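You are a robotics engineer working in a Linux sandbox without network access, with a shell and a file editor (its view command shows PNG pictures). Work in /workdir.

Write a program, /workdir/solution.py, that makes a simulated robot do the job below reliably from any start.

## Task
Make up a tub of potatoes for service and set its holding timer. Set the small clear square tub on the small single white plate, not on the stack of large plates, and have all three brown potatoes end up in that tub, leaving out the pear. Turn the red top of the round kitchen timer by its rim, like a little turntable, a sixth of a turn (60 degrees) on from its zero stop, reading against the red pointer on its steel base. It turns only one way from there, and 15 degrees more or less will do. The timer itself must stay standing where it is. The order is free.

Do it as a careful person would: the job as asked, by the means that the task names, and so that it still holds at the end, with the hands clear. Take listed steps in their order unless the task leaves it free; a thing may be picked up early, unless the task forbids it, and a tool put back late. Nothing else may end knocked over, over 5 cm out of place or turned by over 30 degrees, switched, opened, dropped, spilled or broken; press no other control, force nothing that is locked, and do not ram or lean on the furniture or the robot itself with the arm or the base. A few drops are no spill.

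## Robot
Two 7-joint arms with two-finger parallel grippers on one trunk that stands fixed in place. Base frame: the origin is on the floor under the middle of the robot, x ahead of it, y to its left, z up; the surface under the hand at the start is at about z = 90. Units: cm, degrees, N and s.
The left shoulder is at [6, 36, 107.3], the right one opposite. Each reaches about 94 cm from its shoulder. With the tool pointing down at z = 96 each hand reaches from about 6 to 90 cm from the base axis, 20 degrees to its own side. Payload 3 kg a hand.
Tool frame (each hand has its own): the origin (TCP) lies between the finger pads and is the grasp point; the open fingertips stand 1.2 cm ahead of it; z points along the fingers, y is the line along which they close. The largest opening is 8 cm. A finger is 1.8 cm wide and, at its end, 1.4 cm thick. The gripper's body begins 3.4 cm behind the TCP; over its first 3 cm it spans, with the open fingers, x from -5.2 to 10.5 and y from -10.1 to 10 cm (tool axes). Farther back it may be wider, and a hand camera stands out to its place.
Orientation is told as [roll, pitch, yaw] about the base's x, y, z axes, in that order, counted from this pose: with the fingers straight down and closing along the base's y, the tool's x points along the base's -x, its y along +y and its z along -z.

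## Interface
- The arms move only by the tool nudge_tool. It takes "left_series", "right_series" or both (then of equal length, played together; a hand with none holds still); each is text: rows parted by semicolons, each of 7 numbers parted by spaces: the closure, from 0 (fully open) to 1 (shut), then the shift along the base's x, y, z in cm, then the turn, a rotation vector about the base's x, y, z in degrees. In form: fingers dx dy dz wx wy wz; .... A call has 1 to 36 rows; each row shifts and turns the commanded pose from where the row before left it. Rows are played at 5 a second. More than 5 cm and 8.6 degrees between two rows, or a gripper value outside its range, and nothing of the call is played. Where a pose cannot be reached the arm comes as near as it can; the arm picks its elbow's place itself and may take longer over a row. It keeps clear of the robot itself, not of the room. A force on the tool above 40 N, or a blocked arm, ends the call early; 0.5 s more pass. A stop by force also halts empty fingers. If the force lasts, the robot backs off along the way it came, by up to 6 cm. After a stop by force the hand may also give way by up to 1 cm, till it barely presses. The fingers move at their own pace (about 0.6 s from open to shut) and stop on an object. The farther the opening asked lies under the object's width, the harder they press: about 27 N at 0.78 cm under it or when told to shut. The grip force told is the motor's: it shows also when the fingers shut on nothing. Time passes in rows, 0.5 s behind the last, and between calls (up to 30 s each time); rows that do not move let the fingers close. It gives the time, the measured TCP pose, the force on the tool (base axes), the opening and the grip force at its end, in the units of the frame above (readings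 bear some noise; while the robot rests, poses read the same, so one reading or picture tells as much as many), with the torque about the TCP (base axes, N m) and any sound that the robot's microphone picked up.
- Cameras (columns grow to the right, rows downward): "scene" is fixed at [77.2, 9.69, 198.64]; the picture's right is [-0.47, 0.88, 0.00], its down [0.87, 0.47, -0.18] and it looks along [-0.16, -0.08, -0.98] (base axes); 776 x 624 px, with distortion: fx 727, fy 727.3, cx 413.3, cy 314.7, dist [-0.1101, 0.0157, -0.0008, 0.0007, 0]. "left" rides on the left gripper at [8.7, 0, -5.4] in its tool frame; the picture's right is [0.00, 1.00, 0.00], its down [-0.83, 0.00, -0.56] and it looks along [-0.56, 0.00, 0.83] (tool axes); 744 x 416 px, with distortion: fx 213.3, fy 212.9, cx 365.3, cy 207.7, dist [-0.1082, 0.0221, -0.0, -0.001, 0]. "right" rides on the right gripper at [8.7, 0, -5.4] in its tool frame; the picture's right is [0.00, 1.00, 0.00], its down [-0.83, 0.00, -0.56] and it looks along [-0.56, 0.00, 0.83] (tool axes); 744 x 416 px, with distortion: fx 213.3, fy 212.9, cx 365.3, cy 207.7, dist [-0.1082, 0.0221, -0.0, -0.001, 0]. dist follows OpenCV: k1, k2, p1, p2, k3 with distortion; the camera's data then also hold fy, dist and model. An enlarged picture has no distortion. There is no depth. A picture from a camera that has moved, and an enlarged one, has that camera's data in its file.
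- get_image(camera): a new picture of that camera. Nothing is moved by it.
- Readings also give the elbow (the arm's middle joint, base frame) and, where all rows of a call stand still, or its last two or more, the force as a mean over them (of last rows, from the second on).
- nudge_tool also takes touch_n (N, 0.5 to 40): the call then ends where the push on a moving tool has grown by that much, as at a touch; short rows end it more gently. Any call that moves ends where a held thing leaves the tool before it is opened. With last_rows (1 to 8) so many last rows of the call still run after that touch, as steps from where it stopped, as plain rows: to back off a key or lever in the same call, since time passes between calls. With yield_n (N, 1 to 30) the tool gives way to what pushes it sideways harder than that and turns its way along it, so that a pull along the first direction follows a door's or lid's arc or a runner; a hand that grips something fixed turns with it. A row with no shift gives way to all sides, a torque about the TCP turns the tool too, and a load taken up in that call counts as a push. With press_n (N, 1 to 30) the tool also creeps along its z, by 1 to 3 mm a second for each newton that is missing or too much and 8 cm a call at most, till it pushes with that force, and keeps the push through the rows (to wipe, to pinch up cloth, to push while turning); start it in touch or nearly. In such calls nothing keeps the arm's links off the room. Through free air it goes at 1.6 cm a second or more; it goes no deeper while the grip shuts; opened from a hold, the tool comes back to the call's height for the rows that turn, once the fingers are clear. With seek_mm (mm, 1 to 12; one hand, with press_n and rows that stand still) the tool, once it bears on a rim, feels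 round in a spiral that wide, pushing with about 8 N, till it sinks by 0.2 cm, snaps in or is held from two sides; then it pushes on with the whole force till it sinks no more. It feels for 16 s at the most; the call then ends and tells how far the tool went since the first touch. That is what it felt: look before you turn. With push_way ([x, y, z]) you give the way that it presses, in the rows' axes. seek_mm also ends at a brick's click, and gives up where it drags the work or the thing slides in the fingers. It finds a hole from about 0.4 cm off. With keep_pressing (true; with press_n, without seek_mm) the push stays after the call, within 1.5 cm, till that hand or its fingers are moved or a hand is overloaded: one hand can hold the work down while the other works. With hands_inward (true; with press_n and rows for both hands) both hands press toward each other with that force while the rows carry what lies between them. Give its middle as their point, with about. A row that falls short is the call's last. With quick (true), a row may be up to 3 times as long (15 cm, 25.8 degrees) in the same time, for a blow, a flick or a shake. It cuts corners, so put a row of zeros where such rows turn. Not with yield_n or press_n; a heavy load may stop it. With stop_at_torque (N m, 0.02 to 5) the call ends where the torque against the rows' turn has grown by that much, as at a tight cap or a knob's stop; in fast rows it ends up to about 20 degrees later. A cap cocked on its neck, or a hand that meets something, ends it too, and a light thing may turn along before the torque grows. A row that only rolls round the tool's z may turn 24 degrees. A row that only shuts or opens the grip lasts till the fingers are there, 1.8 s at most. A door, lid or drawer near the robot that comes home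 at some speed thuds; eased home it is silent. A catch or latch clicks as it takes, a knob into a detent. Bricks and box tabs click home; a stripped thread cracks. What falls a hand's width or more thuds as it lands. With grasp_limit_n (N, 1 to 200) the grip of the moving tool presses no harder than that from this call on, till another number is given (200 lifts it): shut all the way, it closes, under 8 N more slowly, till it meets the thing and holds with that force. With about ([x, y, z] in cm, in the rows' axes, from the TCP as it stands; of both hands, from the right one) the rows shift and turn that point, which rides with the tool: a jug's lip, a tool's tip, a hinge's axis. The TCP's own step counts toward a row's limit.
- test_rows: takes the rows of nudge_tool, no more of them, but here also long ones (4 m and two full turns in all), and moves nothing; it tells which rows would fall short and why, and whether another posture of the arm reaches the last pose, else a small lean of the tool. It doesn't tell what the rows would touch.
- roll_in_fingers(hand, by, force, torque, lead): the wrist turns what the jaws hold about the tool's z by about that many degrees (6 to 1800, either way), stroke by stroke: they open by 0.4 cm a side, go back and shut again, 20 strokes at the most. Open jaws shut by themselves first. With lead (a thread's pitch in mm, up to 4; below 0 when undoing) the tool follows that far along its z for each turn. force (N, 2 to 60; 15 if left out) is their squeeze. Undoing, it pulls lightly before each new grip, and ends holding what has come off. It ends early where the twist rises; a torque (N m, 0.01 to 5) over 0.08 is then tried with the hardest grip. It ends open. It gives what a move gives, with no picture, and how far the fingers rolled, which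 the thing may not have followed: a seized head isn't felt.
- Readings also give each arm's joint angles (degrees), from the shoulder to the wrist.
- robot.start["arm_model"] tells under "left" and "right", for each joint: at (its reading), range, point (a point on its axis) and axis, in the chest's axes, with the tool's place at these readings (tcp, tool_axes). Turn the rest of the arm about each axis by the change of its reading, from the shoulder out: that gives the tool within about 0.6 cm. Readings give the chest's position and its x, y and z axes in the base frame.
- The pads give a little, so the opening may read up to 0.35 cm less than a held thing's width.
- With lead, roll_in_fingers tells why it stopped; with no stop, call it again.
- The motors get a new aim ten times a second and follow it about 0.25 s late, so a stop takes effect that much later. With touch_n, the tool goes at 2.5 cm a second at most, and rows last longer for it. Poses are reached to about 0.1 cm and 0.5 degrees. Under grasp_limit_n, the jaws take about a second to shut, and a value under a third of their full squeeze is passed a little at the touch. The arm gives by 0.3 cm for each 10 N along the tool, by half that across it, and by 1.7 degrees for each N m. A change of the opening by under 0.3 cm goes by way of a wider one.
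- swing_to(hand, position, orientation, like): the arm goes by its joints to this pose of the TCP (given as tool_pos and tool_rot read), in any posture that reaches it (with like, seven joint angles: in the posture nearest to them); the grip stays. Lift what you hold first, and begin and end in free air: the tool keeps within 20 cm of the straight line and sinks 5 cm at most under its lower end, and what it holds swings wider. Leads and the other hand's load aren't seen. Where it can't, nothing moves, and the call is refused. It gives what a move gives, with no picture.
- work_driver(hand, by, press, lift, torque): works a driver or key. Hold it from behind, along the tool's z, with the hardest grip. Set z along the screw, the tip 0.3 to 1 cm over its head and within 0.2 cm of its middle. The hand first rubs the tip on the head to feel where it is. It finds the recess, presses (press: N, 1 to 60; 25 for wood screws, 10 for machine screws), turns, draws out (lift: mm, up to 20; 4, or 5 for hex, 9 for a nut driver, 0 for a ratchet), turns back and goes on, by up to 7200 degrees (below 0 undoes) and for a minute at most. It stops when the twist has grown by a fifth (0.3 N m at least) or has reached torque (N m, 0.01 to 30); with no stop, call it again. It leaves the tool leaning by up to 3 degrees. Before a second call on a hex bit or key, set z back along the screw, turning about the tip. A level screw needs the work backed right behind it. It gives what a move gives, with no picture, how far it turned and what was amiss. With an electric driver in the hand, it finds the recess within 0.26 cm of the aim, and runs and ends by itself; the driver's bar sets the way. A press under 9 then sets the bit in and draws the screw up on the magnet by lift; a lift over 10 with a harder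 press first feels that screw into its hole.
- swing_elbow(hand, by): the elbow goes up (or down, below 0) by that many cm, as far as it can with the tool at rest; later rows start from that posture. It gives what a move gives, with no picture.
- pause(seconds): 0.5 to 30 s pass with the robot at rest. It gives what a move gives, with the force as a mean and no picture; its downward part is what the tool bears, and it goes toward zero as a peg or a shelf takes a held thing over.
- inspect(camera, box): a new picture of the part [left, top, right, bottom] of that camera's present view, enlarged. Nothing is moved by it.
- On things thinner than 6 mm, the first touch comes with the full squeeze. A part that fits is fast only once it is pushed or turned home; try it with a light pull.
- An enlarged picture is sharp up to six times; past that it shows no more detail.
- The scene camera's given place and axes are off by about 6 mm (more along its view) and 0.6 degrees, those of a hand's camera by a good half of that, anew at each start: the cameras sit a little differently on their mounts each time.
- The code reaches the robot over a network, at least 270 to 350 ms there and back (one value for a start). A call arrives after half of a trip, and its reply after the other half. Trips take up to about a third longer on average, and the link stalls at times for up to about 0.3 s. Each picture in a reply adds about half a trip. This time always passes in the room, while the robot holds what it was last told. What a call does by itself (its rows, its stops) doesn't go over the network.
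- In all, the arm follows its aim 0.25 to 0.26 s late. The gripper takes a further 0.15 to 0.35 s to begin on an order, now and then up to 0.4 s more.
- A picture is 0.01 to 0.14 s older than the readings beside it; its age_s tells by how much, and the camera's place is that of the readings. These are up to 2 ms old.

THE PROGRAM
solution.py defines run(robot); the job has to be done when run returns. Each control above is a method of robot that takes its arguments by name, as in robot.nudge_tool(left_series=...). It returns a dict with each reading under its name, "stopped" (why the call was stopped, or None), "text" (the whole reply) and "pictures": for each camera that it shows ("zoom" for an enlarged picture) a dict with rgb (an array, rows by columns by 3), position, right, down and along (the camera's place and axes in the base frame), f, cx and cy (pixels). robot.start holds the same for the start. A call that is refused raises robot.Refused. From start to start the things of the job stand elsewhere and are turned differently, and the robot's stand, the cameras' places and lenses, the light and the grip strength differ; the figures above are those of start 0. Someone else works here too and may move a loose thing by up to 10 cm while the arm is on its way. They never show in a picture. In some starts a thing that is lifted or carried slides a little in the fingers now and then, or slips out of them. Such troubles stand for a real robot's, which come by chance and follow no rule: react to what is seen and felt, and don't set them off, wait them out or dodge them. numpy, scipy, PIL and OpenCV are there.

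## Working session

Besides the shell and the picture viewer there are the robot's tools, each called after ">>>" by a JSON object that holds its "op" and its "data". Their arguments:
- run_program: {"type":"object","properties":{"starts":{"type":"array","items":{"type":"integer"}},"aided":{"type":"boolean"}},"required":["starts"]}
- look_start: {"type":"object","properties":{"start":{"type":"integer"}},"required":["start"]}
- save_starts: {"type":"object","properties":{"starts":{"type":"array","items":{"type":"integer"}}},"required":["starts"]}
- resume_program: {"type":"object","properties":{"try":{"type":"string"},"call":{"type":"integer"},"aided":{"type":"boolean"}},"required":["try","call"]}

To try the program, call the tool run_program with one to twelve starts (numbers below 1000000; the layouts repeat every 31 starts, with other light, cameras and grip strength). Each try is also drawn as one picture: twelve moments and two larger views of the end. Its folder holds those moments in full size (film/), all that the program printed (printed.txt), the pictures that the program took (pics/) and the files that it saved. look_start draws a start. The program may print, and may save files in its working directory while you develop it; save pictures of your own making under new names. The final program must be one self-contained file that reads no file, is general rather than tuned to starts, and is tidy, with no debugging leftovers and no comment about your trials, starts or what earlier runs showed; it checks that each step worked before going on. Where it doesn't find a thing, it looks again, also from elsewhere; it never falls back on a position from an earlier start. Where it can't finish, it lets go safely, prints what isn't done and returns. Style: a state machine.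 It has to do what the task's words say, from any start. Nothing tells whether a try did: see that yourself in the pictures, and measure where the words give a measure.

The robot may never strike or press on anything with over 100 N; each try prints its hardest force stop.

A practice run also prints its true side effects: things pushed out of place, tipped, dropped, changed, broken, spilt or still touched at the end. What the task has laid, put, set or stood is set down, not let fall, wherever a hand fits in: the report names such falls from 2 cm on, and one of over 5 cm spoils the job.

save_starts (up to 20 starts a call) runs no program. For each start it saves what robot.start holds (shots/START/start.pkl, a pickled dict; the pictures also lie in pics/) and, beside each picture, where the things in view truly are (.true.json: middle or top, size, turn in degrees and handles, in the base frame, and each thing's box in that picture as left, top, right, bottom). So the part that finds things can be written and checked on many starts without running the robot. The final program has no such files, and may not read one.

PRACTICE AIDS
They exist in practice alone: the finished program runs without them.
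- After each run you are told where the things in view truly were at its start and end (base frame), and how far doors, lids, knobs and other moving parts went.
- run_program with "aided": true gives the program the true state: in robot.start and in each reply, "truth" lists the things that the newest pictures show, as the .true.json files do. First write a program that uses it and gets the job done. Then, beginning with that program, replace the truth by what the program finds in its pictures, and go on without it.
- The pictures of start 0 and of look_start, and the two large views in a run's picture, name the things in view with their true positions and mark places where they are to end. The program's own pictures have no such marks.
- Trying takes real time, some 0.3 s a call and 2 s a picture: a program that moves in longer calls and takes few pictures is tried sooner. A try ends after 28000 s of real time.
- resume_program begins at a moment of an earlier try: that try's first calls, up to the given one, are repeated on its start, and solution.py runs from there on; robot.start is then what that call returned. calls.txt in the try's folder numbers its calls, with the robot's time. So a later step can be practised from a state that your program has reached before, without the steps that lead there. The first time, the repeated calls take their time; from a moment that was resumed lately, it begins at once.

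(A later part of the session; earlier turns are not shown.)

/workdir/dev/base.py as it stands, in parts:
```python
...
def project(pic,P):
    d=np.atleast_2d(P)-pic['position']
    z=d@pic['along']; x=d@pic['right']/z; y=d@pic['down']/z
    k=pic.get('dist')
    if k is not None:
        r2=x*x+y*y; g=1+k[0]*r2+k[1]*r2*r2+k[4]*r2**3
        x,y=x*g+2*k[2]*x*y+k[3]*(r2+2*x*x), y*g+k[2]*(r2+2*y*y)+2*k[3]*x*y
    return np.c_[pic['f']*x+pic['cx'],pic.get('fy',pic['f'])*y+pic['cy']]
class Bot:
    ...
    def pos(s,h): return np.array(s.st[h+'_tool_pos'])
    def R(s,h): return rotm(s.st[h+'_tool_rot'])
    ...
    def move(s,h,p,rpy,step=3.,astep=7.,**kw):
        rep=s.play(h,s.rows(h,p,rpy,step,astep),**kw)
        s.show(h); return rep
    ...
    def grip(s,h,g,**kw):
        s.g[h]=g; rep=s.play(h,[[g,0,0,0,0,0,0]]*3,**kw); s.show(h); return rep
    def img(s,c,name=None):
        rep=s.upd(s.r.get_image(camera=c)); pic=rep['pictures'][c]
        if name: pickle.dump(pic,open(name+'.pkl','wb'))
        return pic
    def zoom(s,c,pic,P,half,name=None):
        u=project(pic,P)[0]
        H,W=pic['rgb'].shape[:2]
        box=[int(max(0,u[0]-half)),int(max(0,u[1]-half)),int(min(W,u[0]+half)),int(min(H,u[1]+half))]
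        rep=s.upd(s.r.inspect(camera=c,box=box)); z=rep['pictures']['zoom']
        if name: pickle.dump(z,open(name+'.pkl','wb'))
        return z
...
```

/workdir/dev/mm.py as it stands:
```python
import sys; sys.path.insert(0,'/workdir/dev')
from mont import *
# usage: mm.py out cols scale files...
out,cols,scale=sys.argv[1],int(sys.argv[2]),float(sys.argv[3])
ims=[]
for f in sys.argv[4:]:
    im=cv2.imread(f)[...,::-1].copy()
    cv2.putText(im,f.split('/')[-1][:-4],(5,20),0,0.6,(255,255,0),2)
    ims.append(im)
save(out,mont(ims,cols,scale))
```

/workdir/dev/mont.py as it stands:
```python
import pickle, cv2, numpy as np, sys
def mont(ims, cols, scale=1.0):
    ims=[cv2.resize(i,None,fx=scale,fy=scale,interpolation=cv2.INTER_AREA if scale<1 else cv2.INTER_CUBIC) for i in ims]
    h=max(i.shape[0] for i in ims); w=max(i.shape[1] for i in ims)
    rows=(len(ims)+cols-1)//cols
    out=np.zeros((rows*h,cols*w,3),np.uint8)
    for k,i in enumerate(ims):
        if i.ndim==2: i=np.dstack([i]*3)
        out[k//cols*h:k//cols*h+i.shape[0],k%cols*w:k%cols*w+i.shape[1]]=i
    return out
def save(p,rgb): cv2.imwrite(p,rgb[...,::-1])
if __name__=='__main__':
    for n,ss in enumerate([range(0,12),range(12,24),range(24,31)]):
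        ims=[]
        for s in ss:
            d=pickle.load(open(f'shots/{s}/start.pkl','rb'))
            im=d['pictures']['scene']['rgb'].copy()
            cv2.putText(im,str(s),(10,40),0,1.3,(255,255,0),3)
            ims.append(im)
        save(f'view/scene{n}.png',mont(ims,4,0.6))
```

View /workdir/view/a.png

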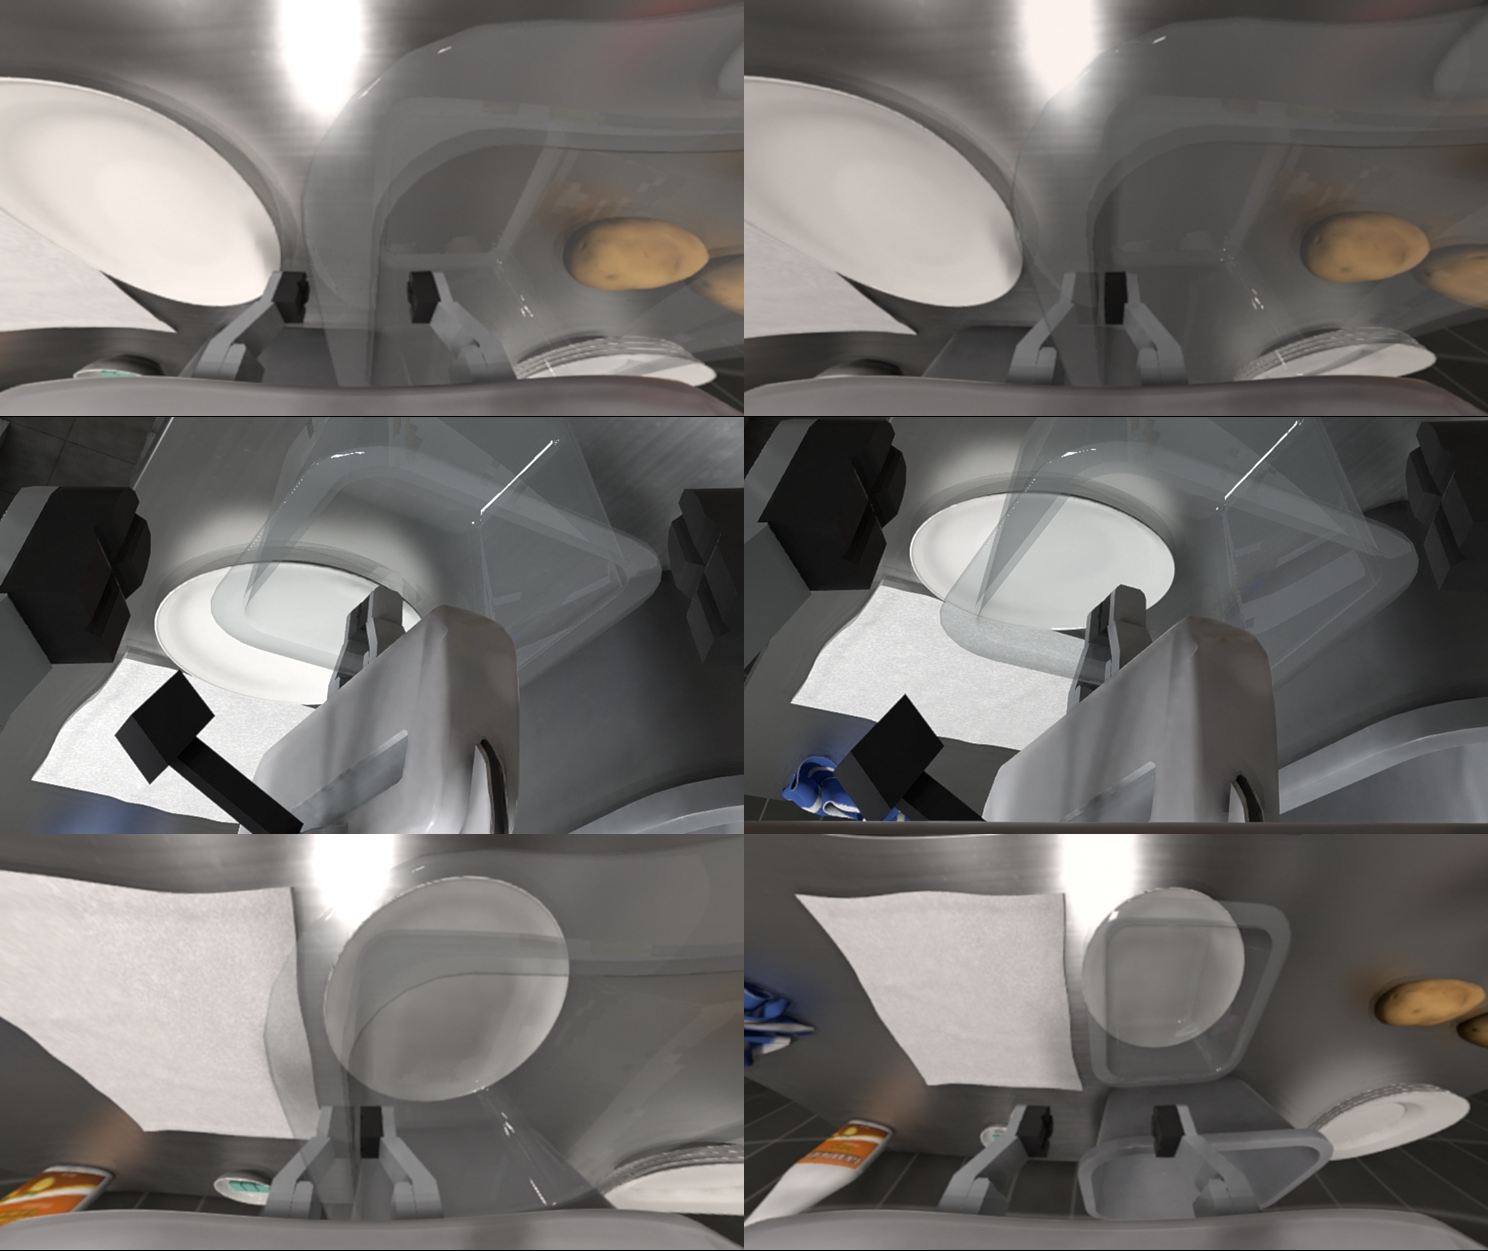

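View /workdir/view/b.png

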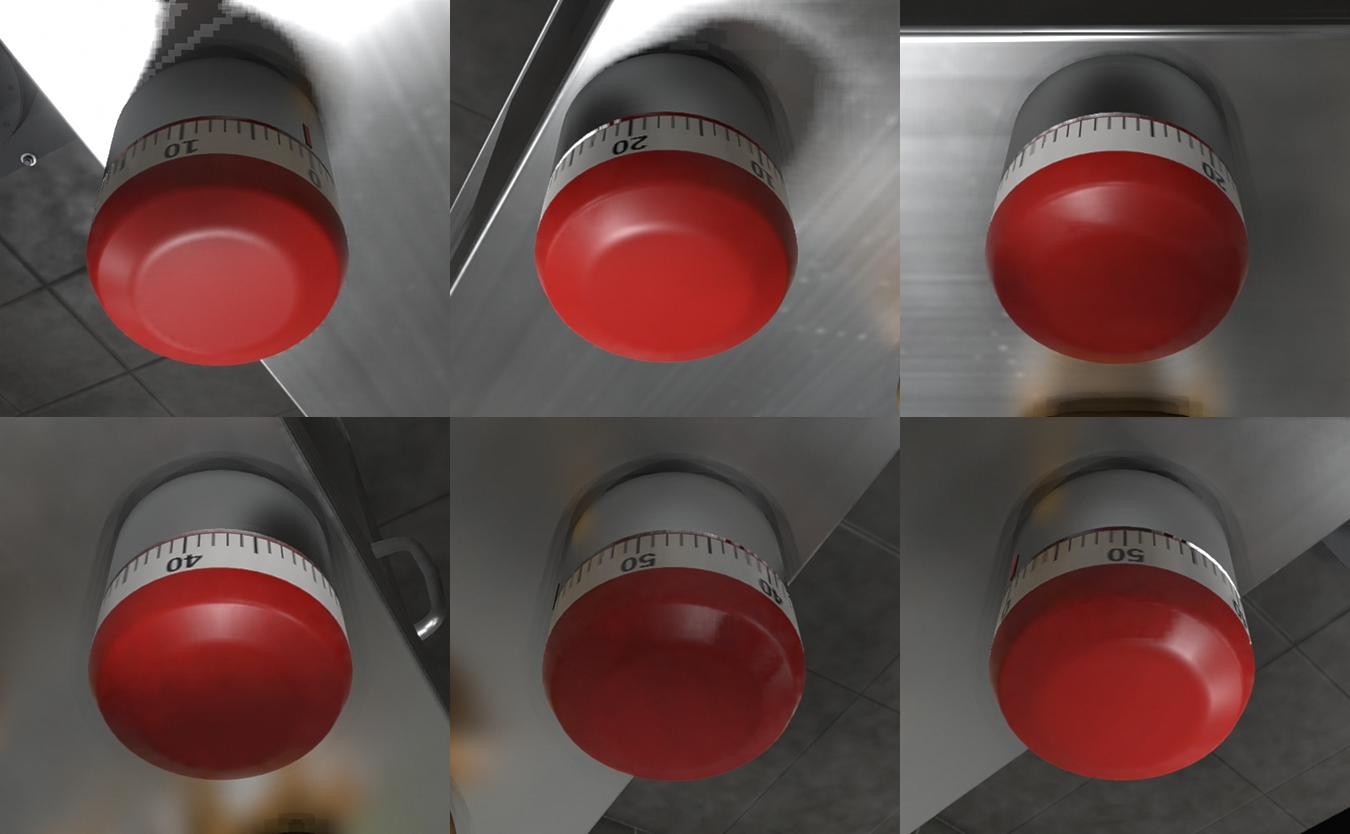

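```bash
cd /workdir
cat > dev/e3.py <<'E'
def run(robot):
    b=Bot(robot)
    tr=lambda *n: print([(t['name'],t['centre'],t.get('yaw'),t.get('tilt'),t.get('foot_top_z')) for t in b.last['truth'] if t['name'] in n])
    b.move('right',[55,-22,118],[0,-50,90])
    b.move('left',[55,15,120],[0,0,0])
    p=b.img('right'); b.zoom('right',p,b.pos('left')+[0,0,8],90,'h0'); pickle.dump((b.pos('left'),b.R('left')),open('h0p.pkl','wb'))
    b.move('left',[55,15,120],[0,0,-90])
    p=b.img('right'); b.zoom('right',p,b.pos('left')+[0,0,8],90,'h1'); pickle.dump((b.pos('left'),b.R('left')),open('h1p.pkl','wb'))
    b.move('right',[55,-30,125],[0,0,0])
    # potato 71.2,11.8 long axis y -> yaw -90
    for (x,y,yaw),(dx,dy) in zip([(71.2,11.8,-90),(75.7,27.7,-113),(63,25,0)],[(-3,0),(3,0),(0,0)]):
        b.move('left',[x,y,104],[0,0,yaw])
        b.move('left',[x,y,104],[0,0,yaw])
        b.img('left'); tr('potato')
        b.move('left',[x,y,93.4],[0,0,yaw],step=1.5,touch_n=5)
        b.grip('left',1,grasp_limit_n=200)
        b.img('left')
        b.move('left',[x,y,106],[0,0,yaw],step=2)
        b.img('left'); tr('potato')
        b.move('left',[67.3+dx,-3.1+dy,106],[0,0,-90 if dx else 0],step=2)
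        b.move('left',[67.3+dx,-3.1+dy,94],[0,0,-90 if dx else 0],step=0.5,touch_n=2)
        b.img('left'); tr('potato','clear tub')
        w=b.st['left_gripper_width']
        b.grip('left',max(0,1-(w+0.8)/8))
        b.move('left',[67.3+dx,-3.1+dy,110],[0,0,-90 if dx else 0],step=2)
        b.grip('left',0)
        b.img('left'); tr('potato','clear tub')
E
cat dev/base.py dev/e3.py > solution.py
```

```text
(no output)
```

>>> {"op": "run_program", "data": {"starts": [0], "aided": true}}

```text
start 0: the program ran to its end; ended at 101 s after 53 calls; force stops 0; side effects: none; picture: runs/005_start0/film.png
truly, at the start (base frame, cm): clear tub middle [67.3, -3.1, 95.0], turned -1.0 degrees; side plate middle [69.0, -26.0, 91.0], turned 180.0 degrees; potato middle [71.2, 11.8, 92.6], turned -90.0 degrees; potato middle [63.0, 25.0, 92.6], turned 180.0 degrees; potato middle [75.7, 27.7, 92.6], turned -113.0 degrees; dial middle [57.3, 12.0, 94.8], turned to 0.0 degrees (shut 0.0, open 355.0); pear middle [65.0, 37.0, 94.9], turned 180.0 degrees; kitchen timer middle [57.3, 12.0, 91.7], turned 105.0 degrees
truly, at the end (base frame, cm): clear tub middle [67.3, -3.1, 95.0], turned -1.0 degrees; side plate middle [69.0, -26.0, 91.0], turned 180.0 degrees; potato middle [64.0, -3.7, 93.0], turned -91.0 degrees; potato middle [67.3, -3.4, 97.8], turned 179.0 degrees; potato middle [70.3, -3.2, 93.0], turned -91.0 degrees; dial middle [57.3, 12.0, 94.8], turned to 0.0 degrees (shut 0.0, open 355.0); kitchen timer middle [57.3, 12.0, 91.7], turned 105.0 degrees; washing up bowl middle [99.0, -19.0, 97.5], turned -90.0 degrees; pear middle [65.0, 37.0, 94.9], turned 180.0 degrees
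truly, parts that move: dial turns from 0 (shut) to 355 (open) degrees: 0 at the start, 0 to 0 on the way, 0 at the end
.3, -3.2, 93.0], -91.0, 0, [90.4, 95.6])]
t 74.6 left [63.01, 25.03, 104.0] [0.2, -0.1, 0.0] F [1.3, -0.1, -0.2] T [0.02, -0.03, 0.01] w 7.96 0.0 q [11.4, 7.3, -0.5, 114.1, -0.2, 58.6, 11.0]
t 75.6 left [63.05, 25.05, 103.95] [0.0, 0.4, 0.0] F [-0.1, 0.0, 0.1] T [0.04, 0.02, 0.0] w 7.96 0.0 q [11.3, 7.5, -0.5, 113.6, 0.2, 59.2, 10.7]
[('potato', [64.0, -3.7, 93.0], -91.0, 8, [89.8, 96.3]), ('potato', [63.0, 25.0, 92.6], 180.0, 0, [90.0, 95.3]), ('potato', [70.3, -3.2, 93.0], -91.0, 0, [90.4, 95.6])]
t 81.3 left [62.84, 24.8, 93.5] [-0.2, -0.1, 0.0] F [-0.2, -0.5, 0.0] T [-0.02, -0.02, 0.0] w 7.96 0.1 q [11.3, 15.1, -0.2, 120.2, 0.3, 44.5, 10.9]
t 83.2 left [62.84, 24.81, 93.51] [-0.2, -0.2, 0.0] F [0.1, -0.6, 0.4] T [-0.05, 0.0, 0.01] w 6.28 26.5 q [11.3, 15.1, -0.2, 120.2, 0.3, 44.5, 10.8]
t 86.1 left [62.91, 25.2, 105.94] [0.2, 0.1, -0.1] F [0.8, 0.0, -1.0] T [-0.05, 0.03, -0.02] w 6.25 26.8 q [11.0, 6.0, -0.2, 112.7, -0.2, 61.4, 10.9]
[('potato', [64.0, -3.7, 93.0], -91.0, 8, [89.8, 96.3]), ('potato', [63.1, 25.2, 105.1], 179.0, 1, [102.4, 107.8]), ('potato', [70.3, -3.2, 93.0], -91.0, 0, [90.4, 95.6])]
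t 90.5 left [67.24, -3.21, 105.85] [-0.1, -0.2, 0.0] F [0.0, -0.2, -1.0] T [-0.02, 0.0, -0.01] w 6.25 26.6 q [27.5, 34.6, 7.4, 70.9, -4.4, 74.6, 34.7]
STOP stopped in row 16 (left hand): the force on the tool changed by as much as was asked; the commanded pose now lies on the row's line, as far along as the tool got
t 94.5 left [67.36, -3.2, 99.05] [-0.1, -0.1, 0.0] F [0.3, -0.9, -2.1] T [0.03, -0.02, -0.02] w 6.25 27.2 q [27.3, 36.9, 7.1, 77.1, -4.6, 66.1, 34.9]
[('clear tub', [67.3, -3.1, 95.0], -1.0, 0, [90.0, 100.0]), ('potato', [64.0, -3.7, 93.0], -91.0, 8, [89.8, 96.3]), ('potato', [67.5, -3.2, 98.2], 179.0, 1, [95.4, 100.9]), ('potato', [70.3, -3.2, 93.0], -91.0, 0, [90.4, 95.6])]
t 96.9 left [67.36, -3.21, 99.07] [-0.1, -0.1, 0.0] F [-0.2, 0.2, -0.1] T [0.01, -0.02, -0.03] w 7.07 0.1 q [27.3, 36.9, 7.2, 77.1, -4.6, 66.1, 34.9]
t 99.0 left [67.29, -3.07, 109.78] [-0.1, -0.1, 0.0] F [-0.4, 0.1, -0.6] T [0.01, -0.02, -0.03] w 7.07 0.1 q [27.7, 34.3, 7.4, 65.5, -4.2, 80.2, 34.4]
t 100.6 left [67.28, -3.08, 109.81] [0.3, 0.1, 0.0] F [-0.7, 0.6, -0.5] T [0.01, 0.02, 0.01] w 7.97 0.0 q [27.8, 34.8, 7.3, 64.6, -4.4, 81.1, 34.5]
[('clear tub', [67.3, -3.1, 95.0], -1.0, 0, [90.0, 100.0]), ('potato', [64.0, -3.7, 93.0], -91.0, 8, [89.8, 96.3]), ('potato', [67.3, -3.4, 97.8], 179.0, 10, [94.2, 101.4]), ('potato', [70.3, -3.2, 93.0], -91.0, 0, [90.4, 95.6])]
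```

```bash
cd /workdir; cut -c1-250 runs/005_start0/printed.txt | sed -n 5,36p | sed 's/ q \[.*//' ; cd runs/005_start0; python3 - <<'E'
import sys; sys.path.insert(0,'/workdir/dev')
from mont import *; from base import *
ims=[]
for n,ax in (('h0',0),('h1',1)):
    pic=pickle.load(open(n+'.pkl','rb')); p,R=pickle.load(open(n+'p.pkl','rb'))
    a,z=np.meshgrid(np.arange(-16,16,.05),np.arange(-26,4,.05))
    P=p+a.reshape(-1,1)*R[:,ax]+z.reshape(-1,1)*R[:,2]
    u=project(pic,P).astype(np.float32).reshape(*a.shape,2)
    im=cv2.remap(pic['rgb'],u[...,0],u[...,1],cv2.INTER_LINEAR)
    im=(255*(im/255.)**.6).astype(np.uint8)
    for k in range(-15,16,5): cv2.line(im,(int((k+16)*20),0),(int((k+16)*20),600),(0,255,0),1); cv2.putText(im,str(k),(int((k+16)*20),15),0,.5,(255,255,0),1)
    for k in range(-25,4,5): cv2.line(im,(0,int((k+26)*20)),(640,int((k+26)*20)),(0,255,0),1); cv2.putText(im,str(k),(0,int((k+26)*20)),0,.5,(255,255,0),1)
    ims.append(im); print((pic['position']-p)@R)
save('/workdir/view/a.png',mont(ims,2,1))
E
ls pics | grep png | tr '\n' ' '
```

```text
t 18.1 left [71.0, 11.93, 103.94] [-0.1, 0.1, -90.0] F [0.3, 0.5, 0.3] T [-0.03, 0.01, -0.01] w 7.99 0.0
t 19.2 left [71.26, 11.76, 103.99] [0.0, 0.1, -89.9] F [-0.8, 0.3, 0.9] T [-0.03, 0.01, -0.01] w 7.99 0.1
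[('potato', [71.2, 11.8, 92.6], -90.0, 0, [90.0, 95.3]), ('potato', [63.0, 25.0, 92.6], 180.0, 0, [90.0, 95.3]), ('potato', [75.7, 27.7, 92.6], -113.0, 0, [90.0, 95.2])]
t 24.9 left [71.36, 11.79, 93.48] [0.0, 0.0, -89.9] F [0.1, 0.0, -0.2] T [0.0, -0.01, 0.01] w 7.99 0.1
t 26.7 left [71.36, 11.8, 93.51] [-0.1, 0.0, -90.0] F [0.7, 0.1, 0.4] T [0.0, -0.01, 0.01] w 6.42 26.9
t 29.4 left [71.11, 11.76, 105.88] [-0.2, 0.1, -90.0] F [0.8, 0.5, -2.1] T [0.01, 0.02, 0.01] w 6.42 27.5
[('potato', [71.1, 11.7, 105.1], -89.0, 0, [102.5, 107.7]), ('potato', [63.0, 25.0, 92.6], 180.0, 0, [90.0, 95.3]), ('potato', [75.7, 27.7, 92.6], -113.0, 0, [90.0, 95.2])]
t 32.6 left [64.32, -3.13, 106.06] [0.5, -0.1, -89.9] F [0.2, 0.1, -1.9] T [-0.05, 0.02, 0.02] w 6.42 26.7
STOP stopped in row 12 (left hand): the force on the tool changed by as much as was asked; the commanded pose now lies on the row's line, as far along as the tool got
t 35.9 left [64.31, -3.04, 101.24] [-0.1, -0.3, -89.9] F [0.9, 0.3, -1.5] T [0.0, 0.01, 0.0] w 6.42 26.1
[('clear tub', [67.3, -3.1, 95.0], -1.0, 0, [90.0, 100.0]), ('potato', [64.3, -3.1, 100.3], -89.0, 0, [97.7, 103.0]), ('potato', [63.0, 25.0, 92.6], 180.0, 0, [90.0, 95.3]), ('potato', [75.7, 27.7, 92.6], -113.0, 0, [90.0, 95.2])]
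t 38.3 left [64.31, -3.04, 101.22] [-0.1, -0.3, -89.9] F [0.2, 0.6, 0.1] T [0.01, -0.02, 0.01] w 7.21 0.0
t 40.1 left [64.28, -3.04, 109.94] [0.2, 0.3, -89.9] F [-0.9, 0.4, 0.1] T [-0.01, 0.0, 0.0] w 7.21 0.1
t 41.8 left [64.27, -3.05, 109.96] [0.2, 0.3, -90.3] F [0.1, 0.0, 0.7] T [0.0, 0.04, 0.0] w 8.01 0.0
[('clear tub', [67.3, -3.1, 95.0], -1.0, 0, [90.0, 100.0]), ('potato', [64.1, -3.7, 93.0], -91.0, 8, [89.8, 96.3]), ('potato', [63.0, 25.0, 92.6], 180.0, 0, [90.0, 95.3]), ('potato', [75.7, 27.7, 92.6], -113.0, 0, [90.0, 95.2])]
t 45.8 left [75.66, 27.74, 103.99] [-0.1, 0.1, -112.8] F [0.1, 0.4, 0.1] T [-0.03, 0.02, -0.02] w 8.01 0.0
t 46.9 left [75.66, 27.56, 104.04] [0.1, 0.2, -112.8] F [0.3, 0.2, 1.0] T [-0.01, -0.01, -0.02] w 8.01 0.0
[('potato', [64.1, -3.7, 93.0], -91.0, 8, [89.8, 96.3]), ('potato', [63.0, 25.0, 92.6], 180.0, 0, [90.0, 95.3]), ('potato', [75.7, 27.7, 92.6], -113.0, 0, [90.0, 95.2])]
t 52.5 left [75.98, 27.71, 93.37] [-0.3, -0.2, -113.3] F [0.2, 0.2, -0.4] T [-0.02, 0.0, 0.04] w 8.01 0.0
t 54.4 left [76.0, 27.71, 93.42] [-0.2, -0.2, -113.3] F [-0.3, -0.2, 0.7] T [0.04, 0.01, 0.01] w 6.27 27.2
t 57.2 left [75.56, 27.6, 105.86] [-0.2, -0.2, -113.3] F [0.3, 0.0, -1.5] T [0.0, -0.04, 0.01] w 6.27 26.8
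[('potato', [64.1, -3.7, 93.0], -91.0, 8, [89.8, 96.3]), ('potato', [63.0, 25.0, 92.6], 180.0, 0, [90.0, 95.3]), ('potato', [75.5, 27.4, 105.1], -114.0, 0, [102.5, 107.6])]
t 61.7 left [70.38, -2.89, 106.17] [0.2, 0.1, -90.0] F [0.5, 0.1, -1.1] T [-0.01, 0.01, -0.03] w 6.27 26.7
STOP stopped in row 12 (left hand): the force on the tool changed by as much as was asked; the commanded pose now lies on the row's line, as far along as the tool got
t 64.9 left [70.35, -3.1, 101.21] [0.2, 0.1, -89.5] F [-1.3, 0.6, -0.1] T [-0.02, -0.11, 0.02] w 6.27 27.8
[('clear tub', [67.3, -3.1, 95.0], -1.0, 0, [90.0, 100.0]), ('potato', [64.1, -3.7, 93.0], -91.0, 8, [89.8, 96.3]), ('potato', [63.0, 25.0, 92.6], 180.0, 0, [90.0, 95.3]), ('potato', [70.4, -3.3, 100.4], -91.0, 0, [97.7, 103.0])]
t 67.1 left [70.33, -3.03, 101.19] [0.3, 0.1, -89.5] F [-0.5, -0.4, 1.0] T [0.01, -0.02, -0.01] w 7.08 0.0
t 69.0 left [70.28, -3.25, 109.94] [-0.2, -0.2, -90.0] F [-0.2, -0.5, 0.7] T [0.01, 0.05, 0.02] w 7.08 0.0
t 70.6 left [70.26, -3.27, 110.01] [-0.2, -0.2, -90.0] F [-0.2, 0.3, 0.3] T [-0.04, -0.01, 0.02] w 7.96 0.0
[('clear tub', [67.3, -3.1, 95.0], -1.0, 0, [90.0, 100.0]), ('potato', [64.0, -3.7, 93.0], -91.0, 8, [89.8, 96.3]), ('potato', [63.0, 25.0, 92.6], 180.0, 0, [90.0, 95.3]), ('potato', [70.3, -3.2, 93.0], -91.0, 0, [90.4, 95.6])]
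t 74.6 left [63.01, 25.03, 104.0] [0.2, -0.1, 0.0] F [1.3, -0.1, -0.2] T [0.02, -0.03, 0.01] w 7.96 0.0
t 75.6 left [63.05, 25.05, 103.95] [0.0, 0.4, 0.0] F [-0.1, 0.0, 0.1] T [0.04, 0.02, 0.0] w 7.96 0.0
[ -0.24905789 -46.54898662   5.10833773]
[-46.57171068   0.1726643    5.46392269]
000_left.png 000_right.png 000_scene.png 004_right.png 005_zoom.png 007_right.png 008_zoom.png 014_left.png 018_left.png 020_left.png 024_left.png 029_left.png 033_left.png 037_left.png 039_left.png 043_left.png 048_left.png 052_left.png 056_left.png 058_left.png 062_left.png 067_left.png 
```

View /workdir/view/a.png

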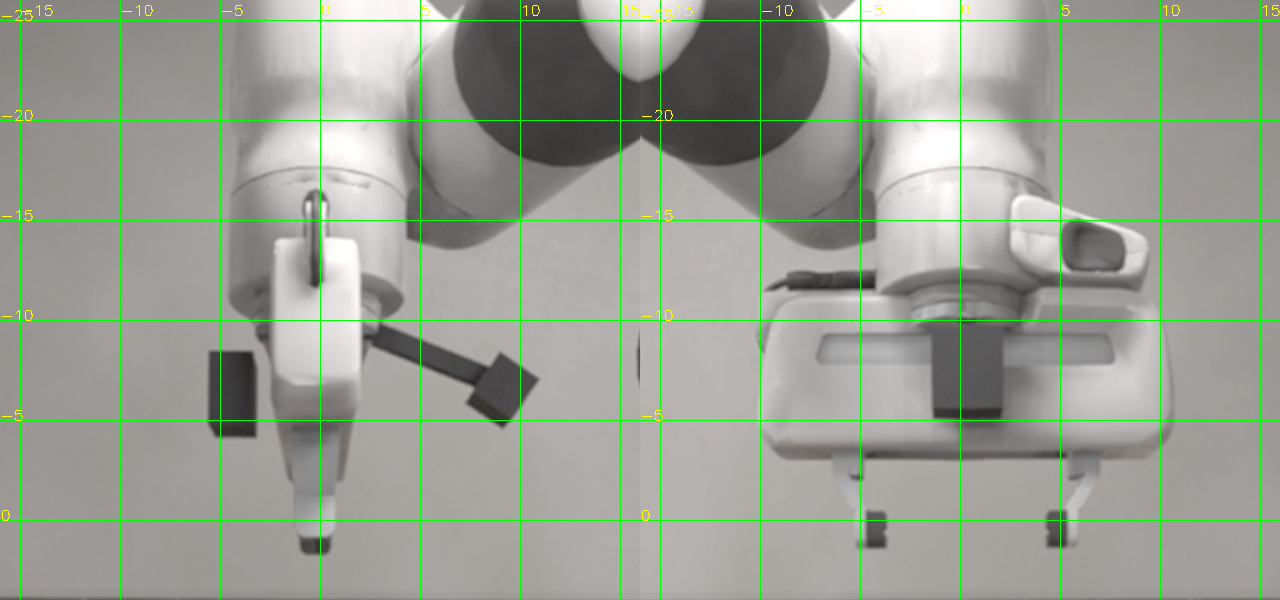

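```bash
cd /workdir; cat >> dev/base.py <<'E'
def ortho(pic,c,half,z,res=.05):
    a=np.arange(-half,half,res)
    X,Y=np.meshgrid(c[0]+a,c[1]+a,indexing='ij')
    u=project(pic,np.c_[X.ravel(),Y.ravel(),np.full(X.size,z)]).astype(np.float32).reshape(*X.shape,2)
    return cv2.remap(pic['rgb'],u[...,0],u[...,1],cv2.INTER_LINEAR)
E
python3 - <<'E'
import sys; sys.path.insert(0,'/workdir/dev')
from mont import *; from base import *
pic=pickle.load(open('runs/003_start0/r1z.pkl','rb'))
ims=[]
for z in (100,90.2):
    im=ortho(pic,(67.3,-3.1),11,z,.025).astype(np.float32)
    g=np.log(im.mean(2)+5); g=g-cv2.GaussianBlur(g,(0,0),30)
    im=np.dstack([np.clip(128+g*700,0,255).astype(np.uint8)]*3)
    for k in range(-10,11,1):
        for l in range(-10,11,1):
            cv2.circle(im,((k+11)*40,(l+11)*40),1 if k%5 or l%5 else 3,(255,255,0),-1)
    ims.append(im)
save('view/a.png',mont(ims,2,1))
E
```

```text
(no output)
```

View /workdir/view/a.png

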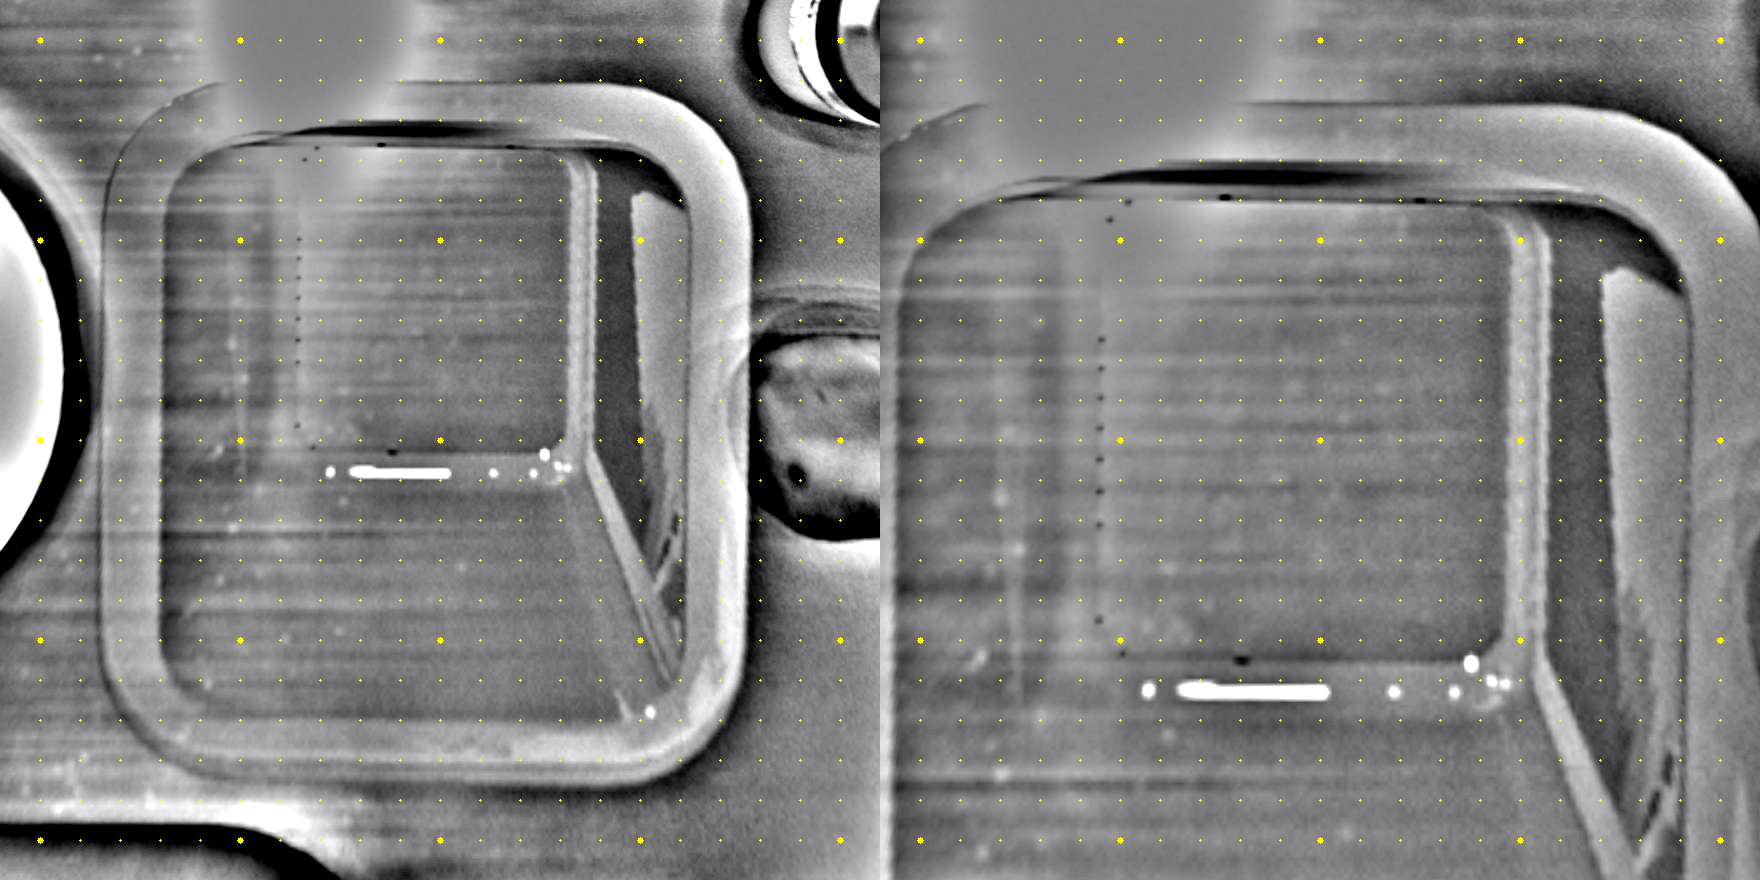

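```bash
cd /workdir
cat > dev/data.py <<'E'
import pickle, json, numpy as np
def load(s):
    d=pickle.load(open(f'/workdir/shots/{s}/start.pkl','rb'))
    th={}
    for c in ['scene','left','right']:
        for t in json.load(open(f'/workdir/shots/{s}/pics/000_{c}.true.json'))['things']:
            th[(t['name'],tuple(t['centre']))]=t
    return d,list(th.values())
E
python3 - <<'E'
import sys; sys.path.insert(0,'/workdir/dev')
from mont import *; from base import *; from data import *
def wb(rgb):
    f=rgb.astype(np.float32); m=f.mean(2); ok=(m>30)&(f.max(2)<240)
    g=np.median(f[ok]/m[ok][:,None],axis=0)
    return f/g,g
ims=[]
st={}
for s in range(31):
    d,th=load(s)
    for c in ['left','right','scene']:
        pic=d['pictures'][c]; f,g=wb(pic['rgb'])
        hsv=cv2.cvtColor(cv2.GaussianBlur(f,(0,0),.8)/255,cv2.COLOR_RGB2HSV)
        for t in th:
            if t['name'] in('potato','dial','pear'):
                u=project(pic,t['centre'])[0].astype(int)
                if 0<u[0]<hsv.shape[1] and 0<u[1]<hsv.shape[0]:
                    v=hsv[u[1],u[0]].copy(); v[0]=(v[0]+180)%360-180; st.setdefault((t['name'],c=='scene'),[]).append(v)
        if s in (1,17,21,22) :
            o=ortho({**pic,'rgb':hsv},(72,20),24,92.6,.15)
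            o2=ortho(pic,(72,20),24,92.6,.15)
            if c!='right': ims+= [o2,cv2.applyColorMap((np.clip(o[...,1],0,1)*255).astype(np.uint8),cv2.COLORMAP_JET)[...,::-1]]
for k,v in st.items(): print(k,np.percentile(v,[2,10,50,90,100],axis=0).round(2).T.tolist())
save('view/a.png',mont(ims,4,1))
E
```

```text
('potato', False) [[32.27, 33.28, 34.62, 36.59, 40.88], [0.45, 0.47, 0.5, 0.53, 0.56], [0.6, 0.66, 0.76, 0.86, 0.95]]
('dial', False) [[-0.68, -0.05, 1.23, 1.8, 2.29], [0.61, 0.67, 0.77, 0.81, 0.83], [0.66, 0.71, 0.78, 0.86, 0.97]]
('pear', False) [[68.31, 68.94, 69.99, 71.58, 72.63], [0.51, 0.53, 0.63, 0.67, 0.69], [0.5, 0.59, 0.7, 0.84, 0.96]]
('potato', True) [[31.27, 31.71, 33.08, 35.56, 36.88], [0.51, 0.51, 0.55, 0.56, 0.58], [0.45, 0.47, 0.56, 0.65, 0.72]]
('dial', True) [[-3.03, -0.63, 0.71, 1.35, 1.84], [0.31, 0.46, 0.66, 0.75, 0.78], [0.54, 0.58, 0.64, 0.73, 0.79]]
('pear', True) [[-9.77, 68.88, 69.85, 70.78, 71.98], [0.36, 0.65, 0.69, 0.7, 0.71], [0.29, 0.32, 0.46, 0.58, 0.69]]
```

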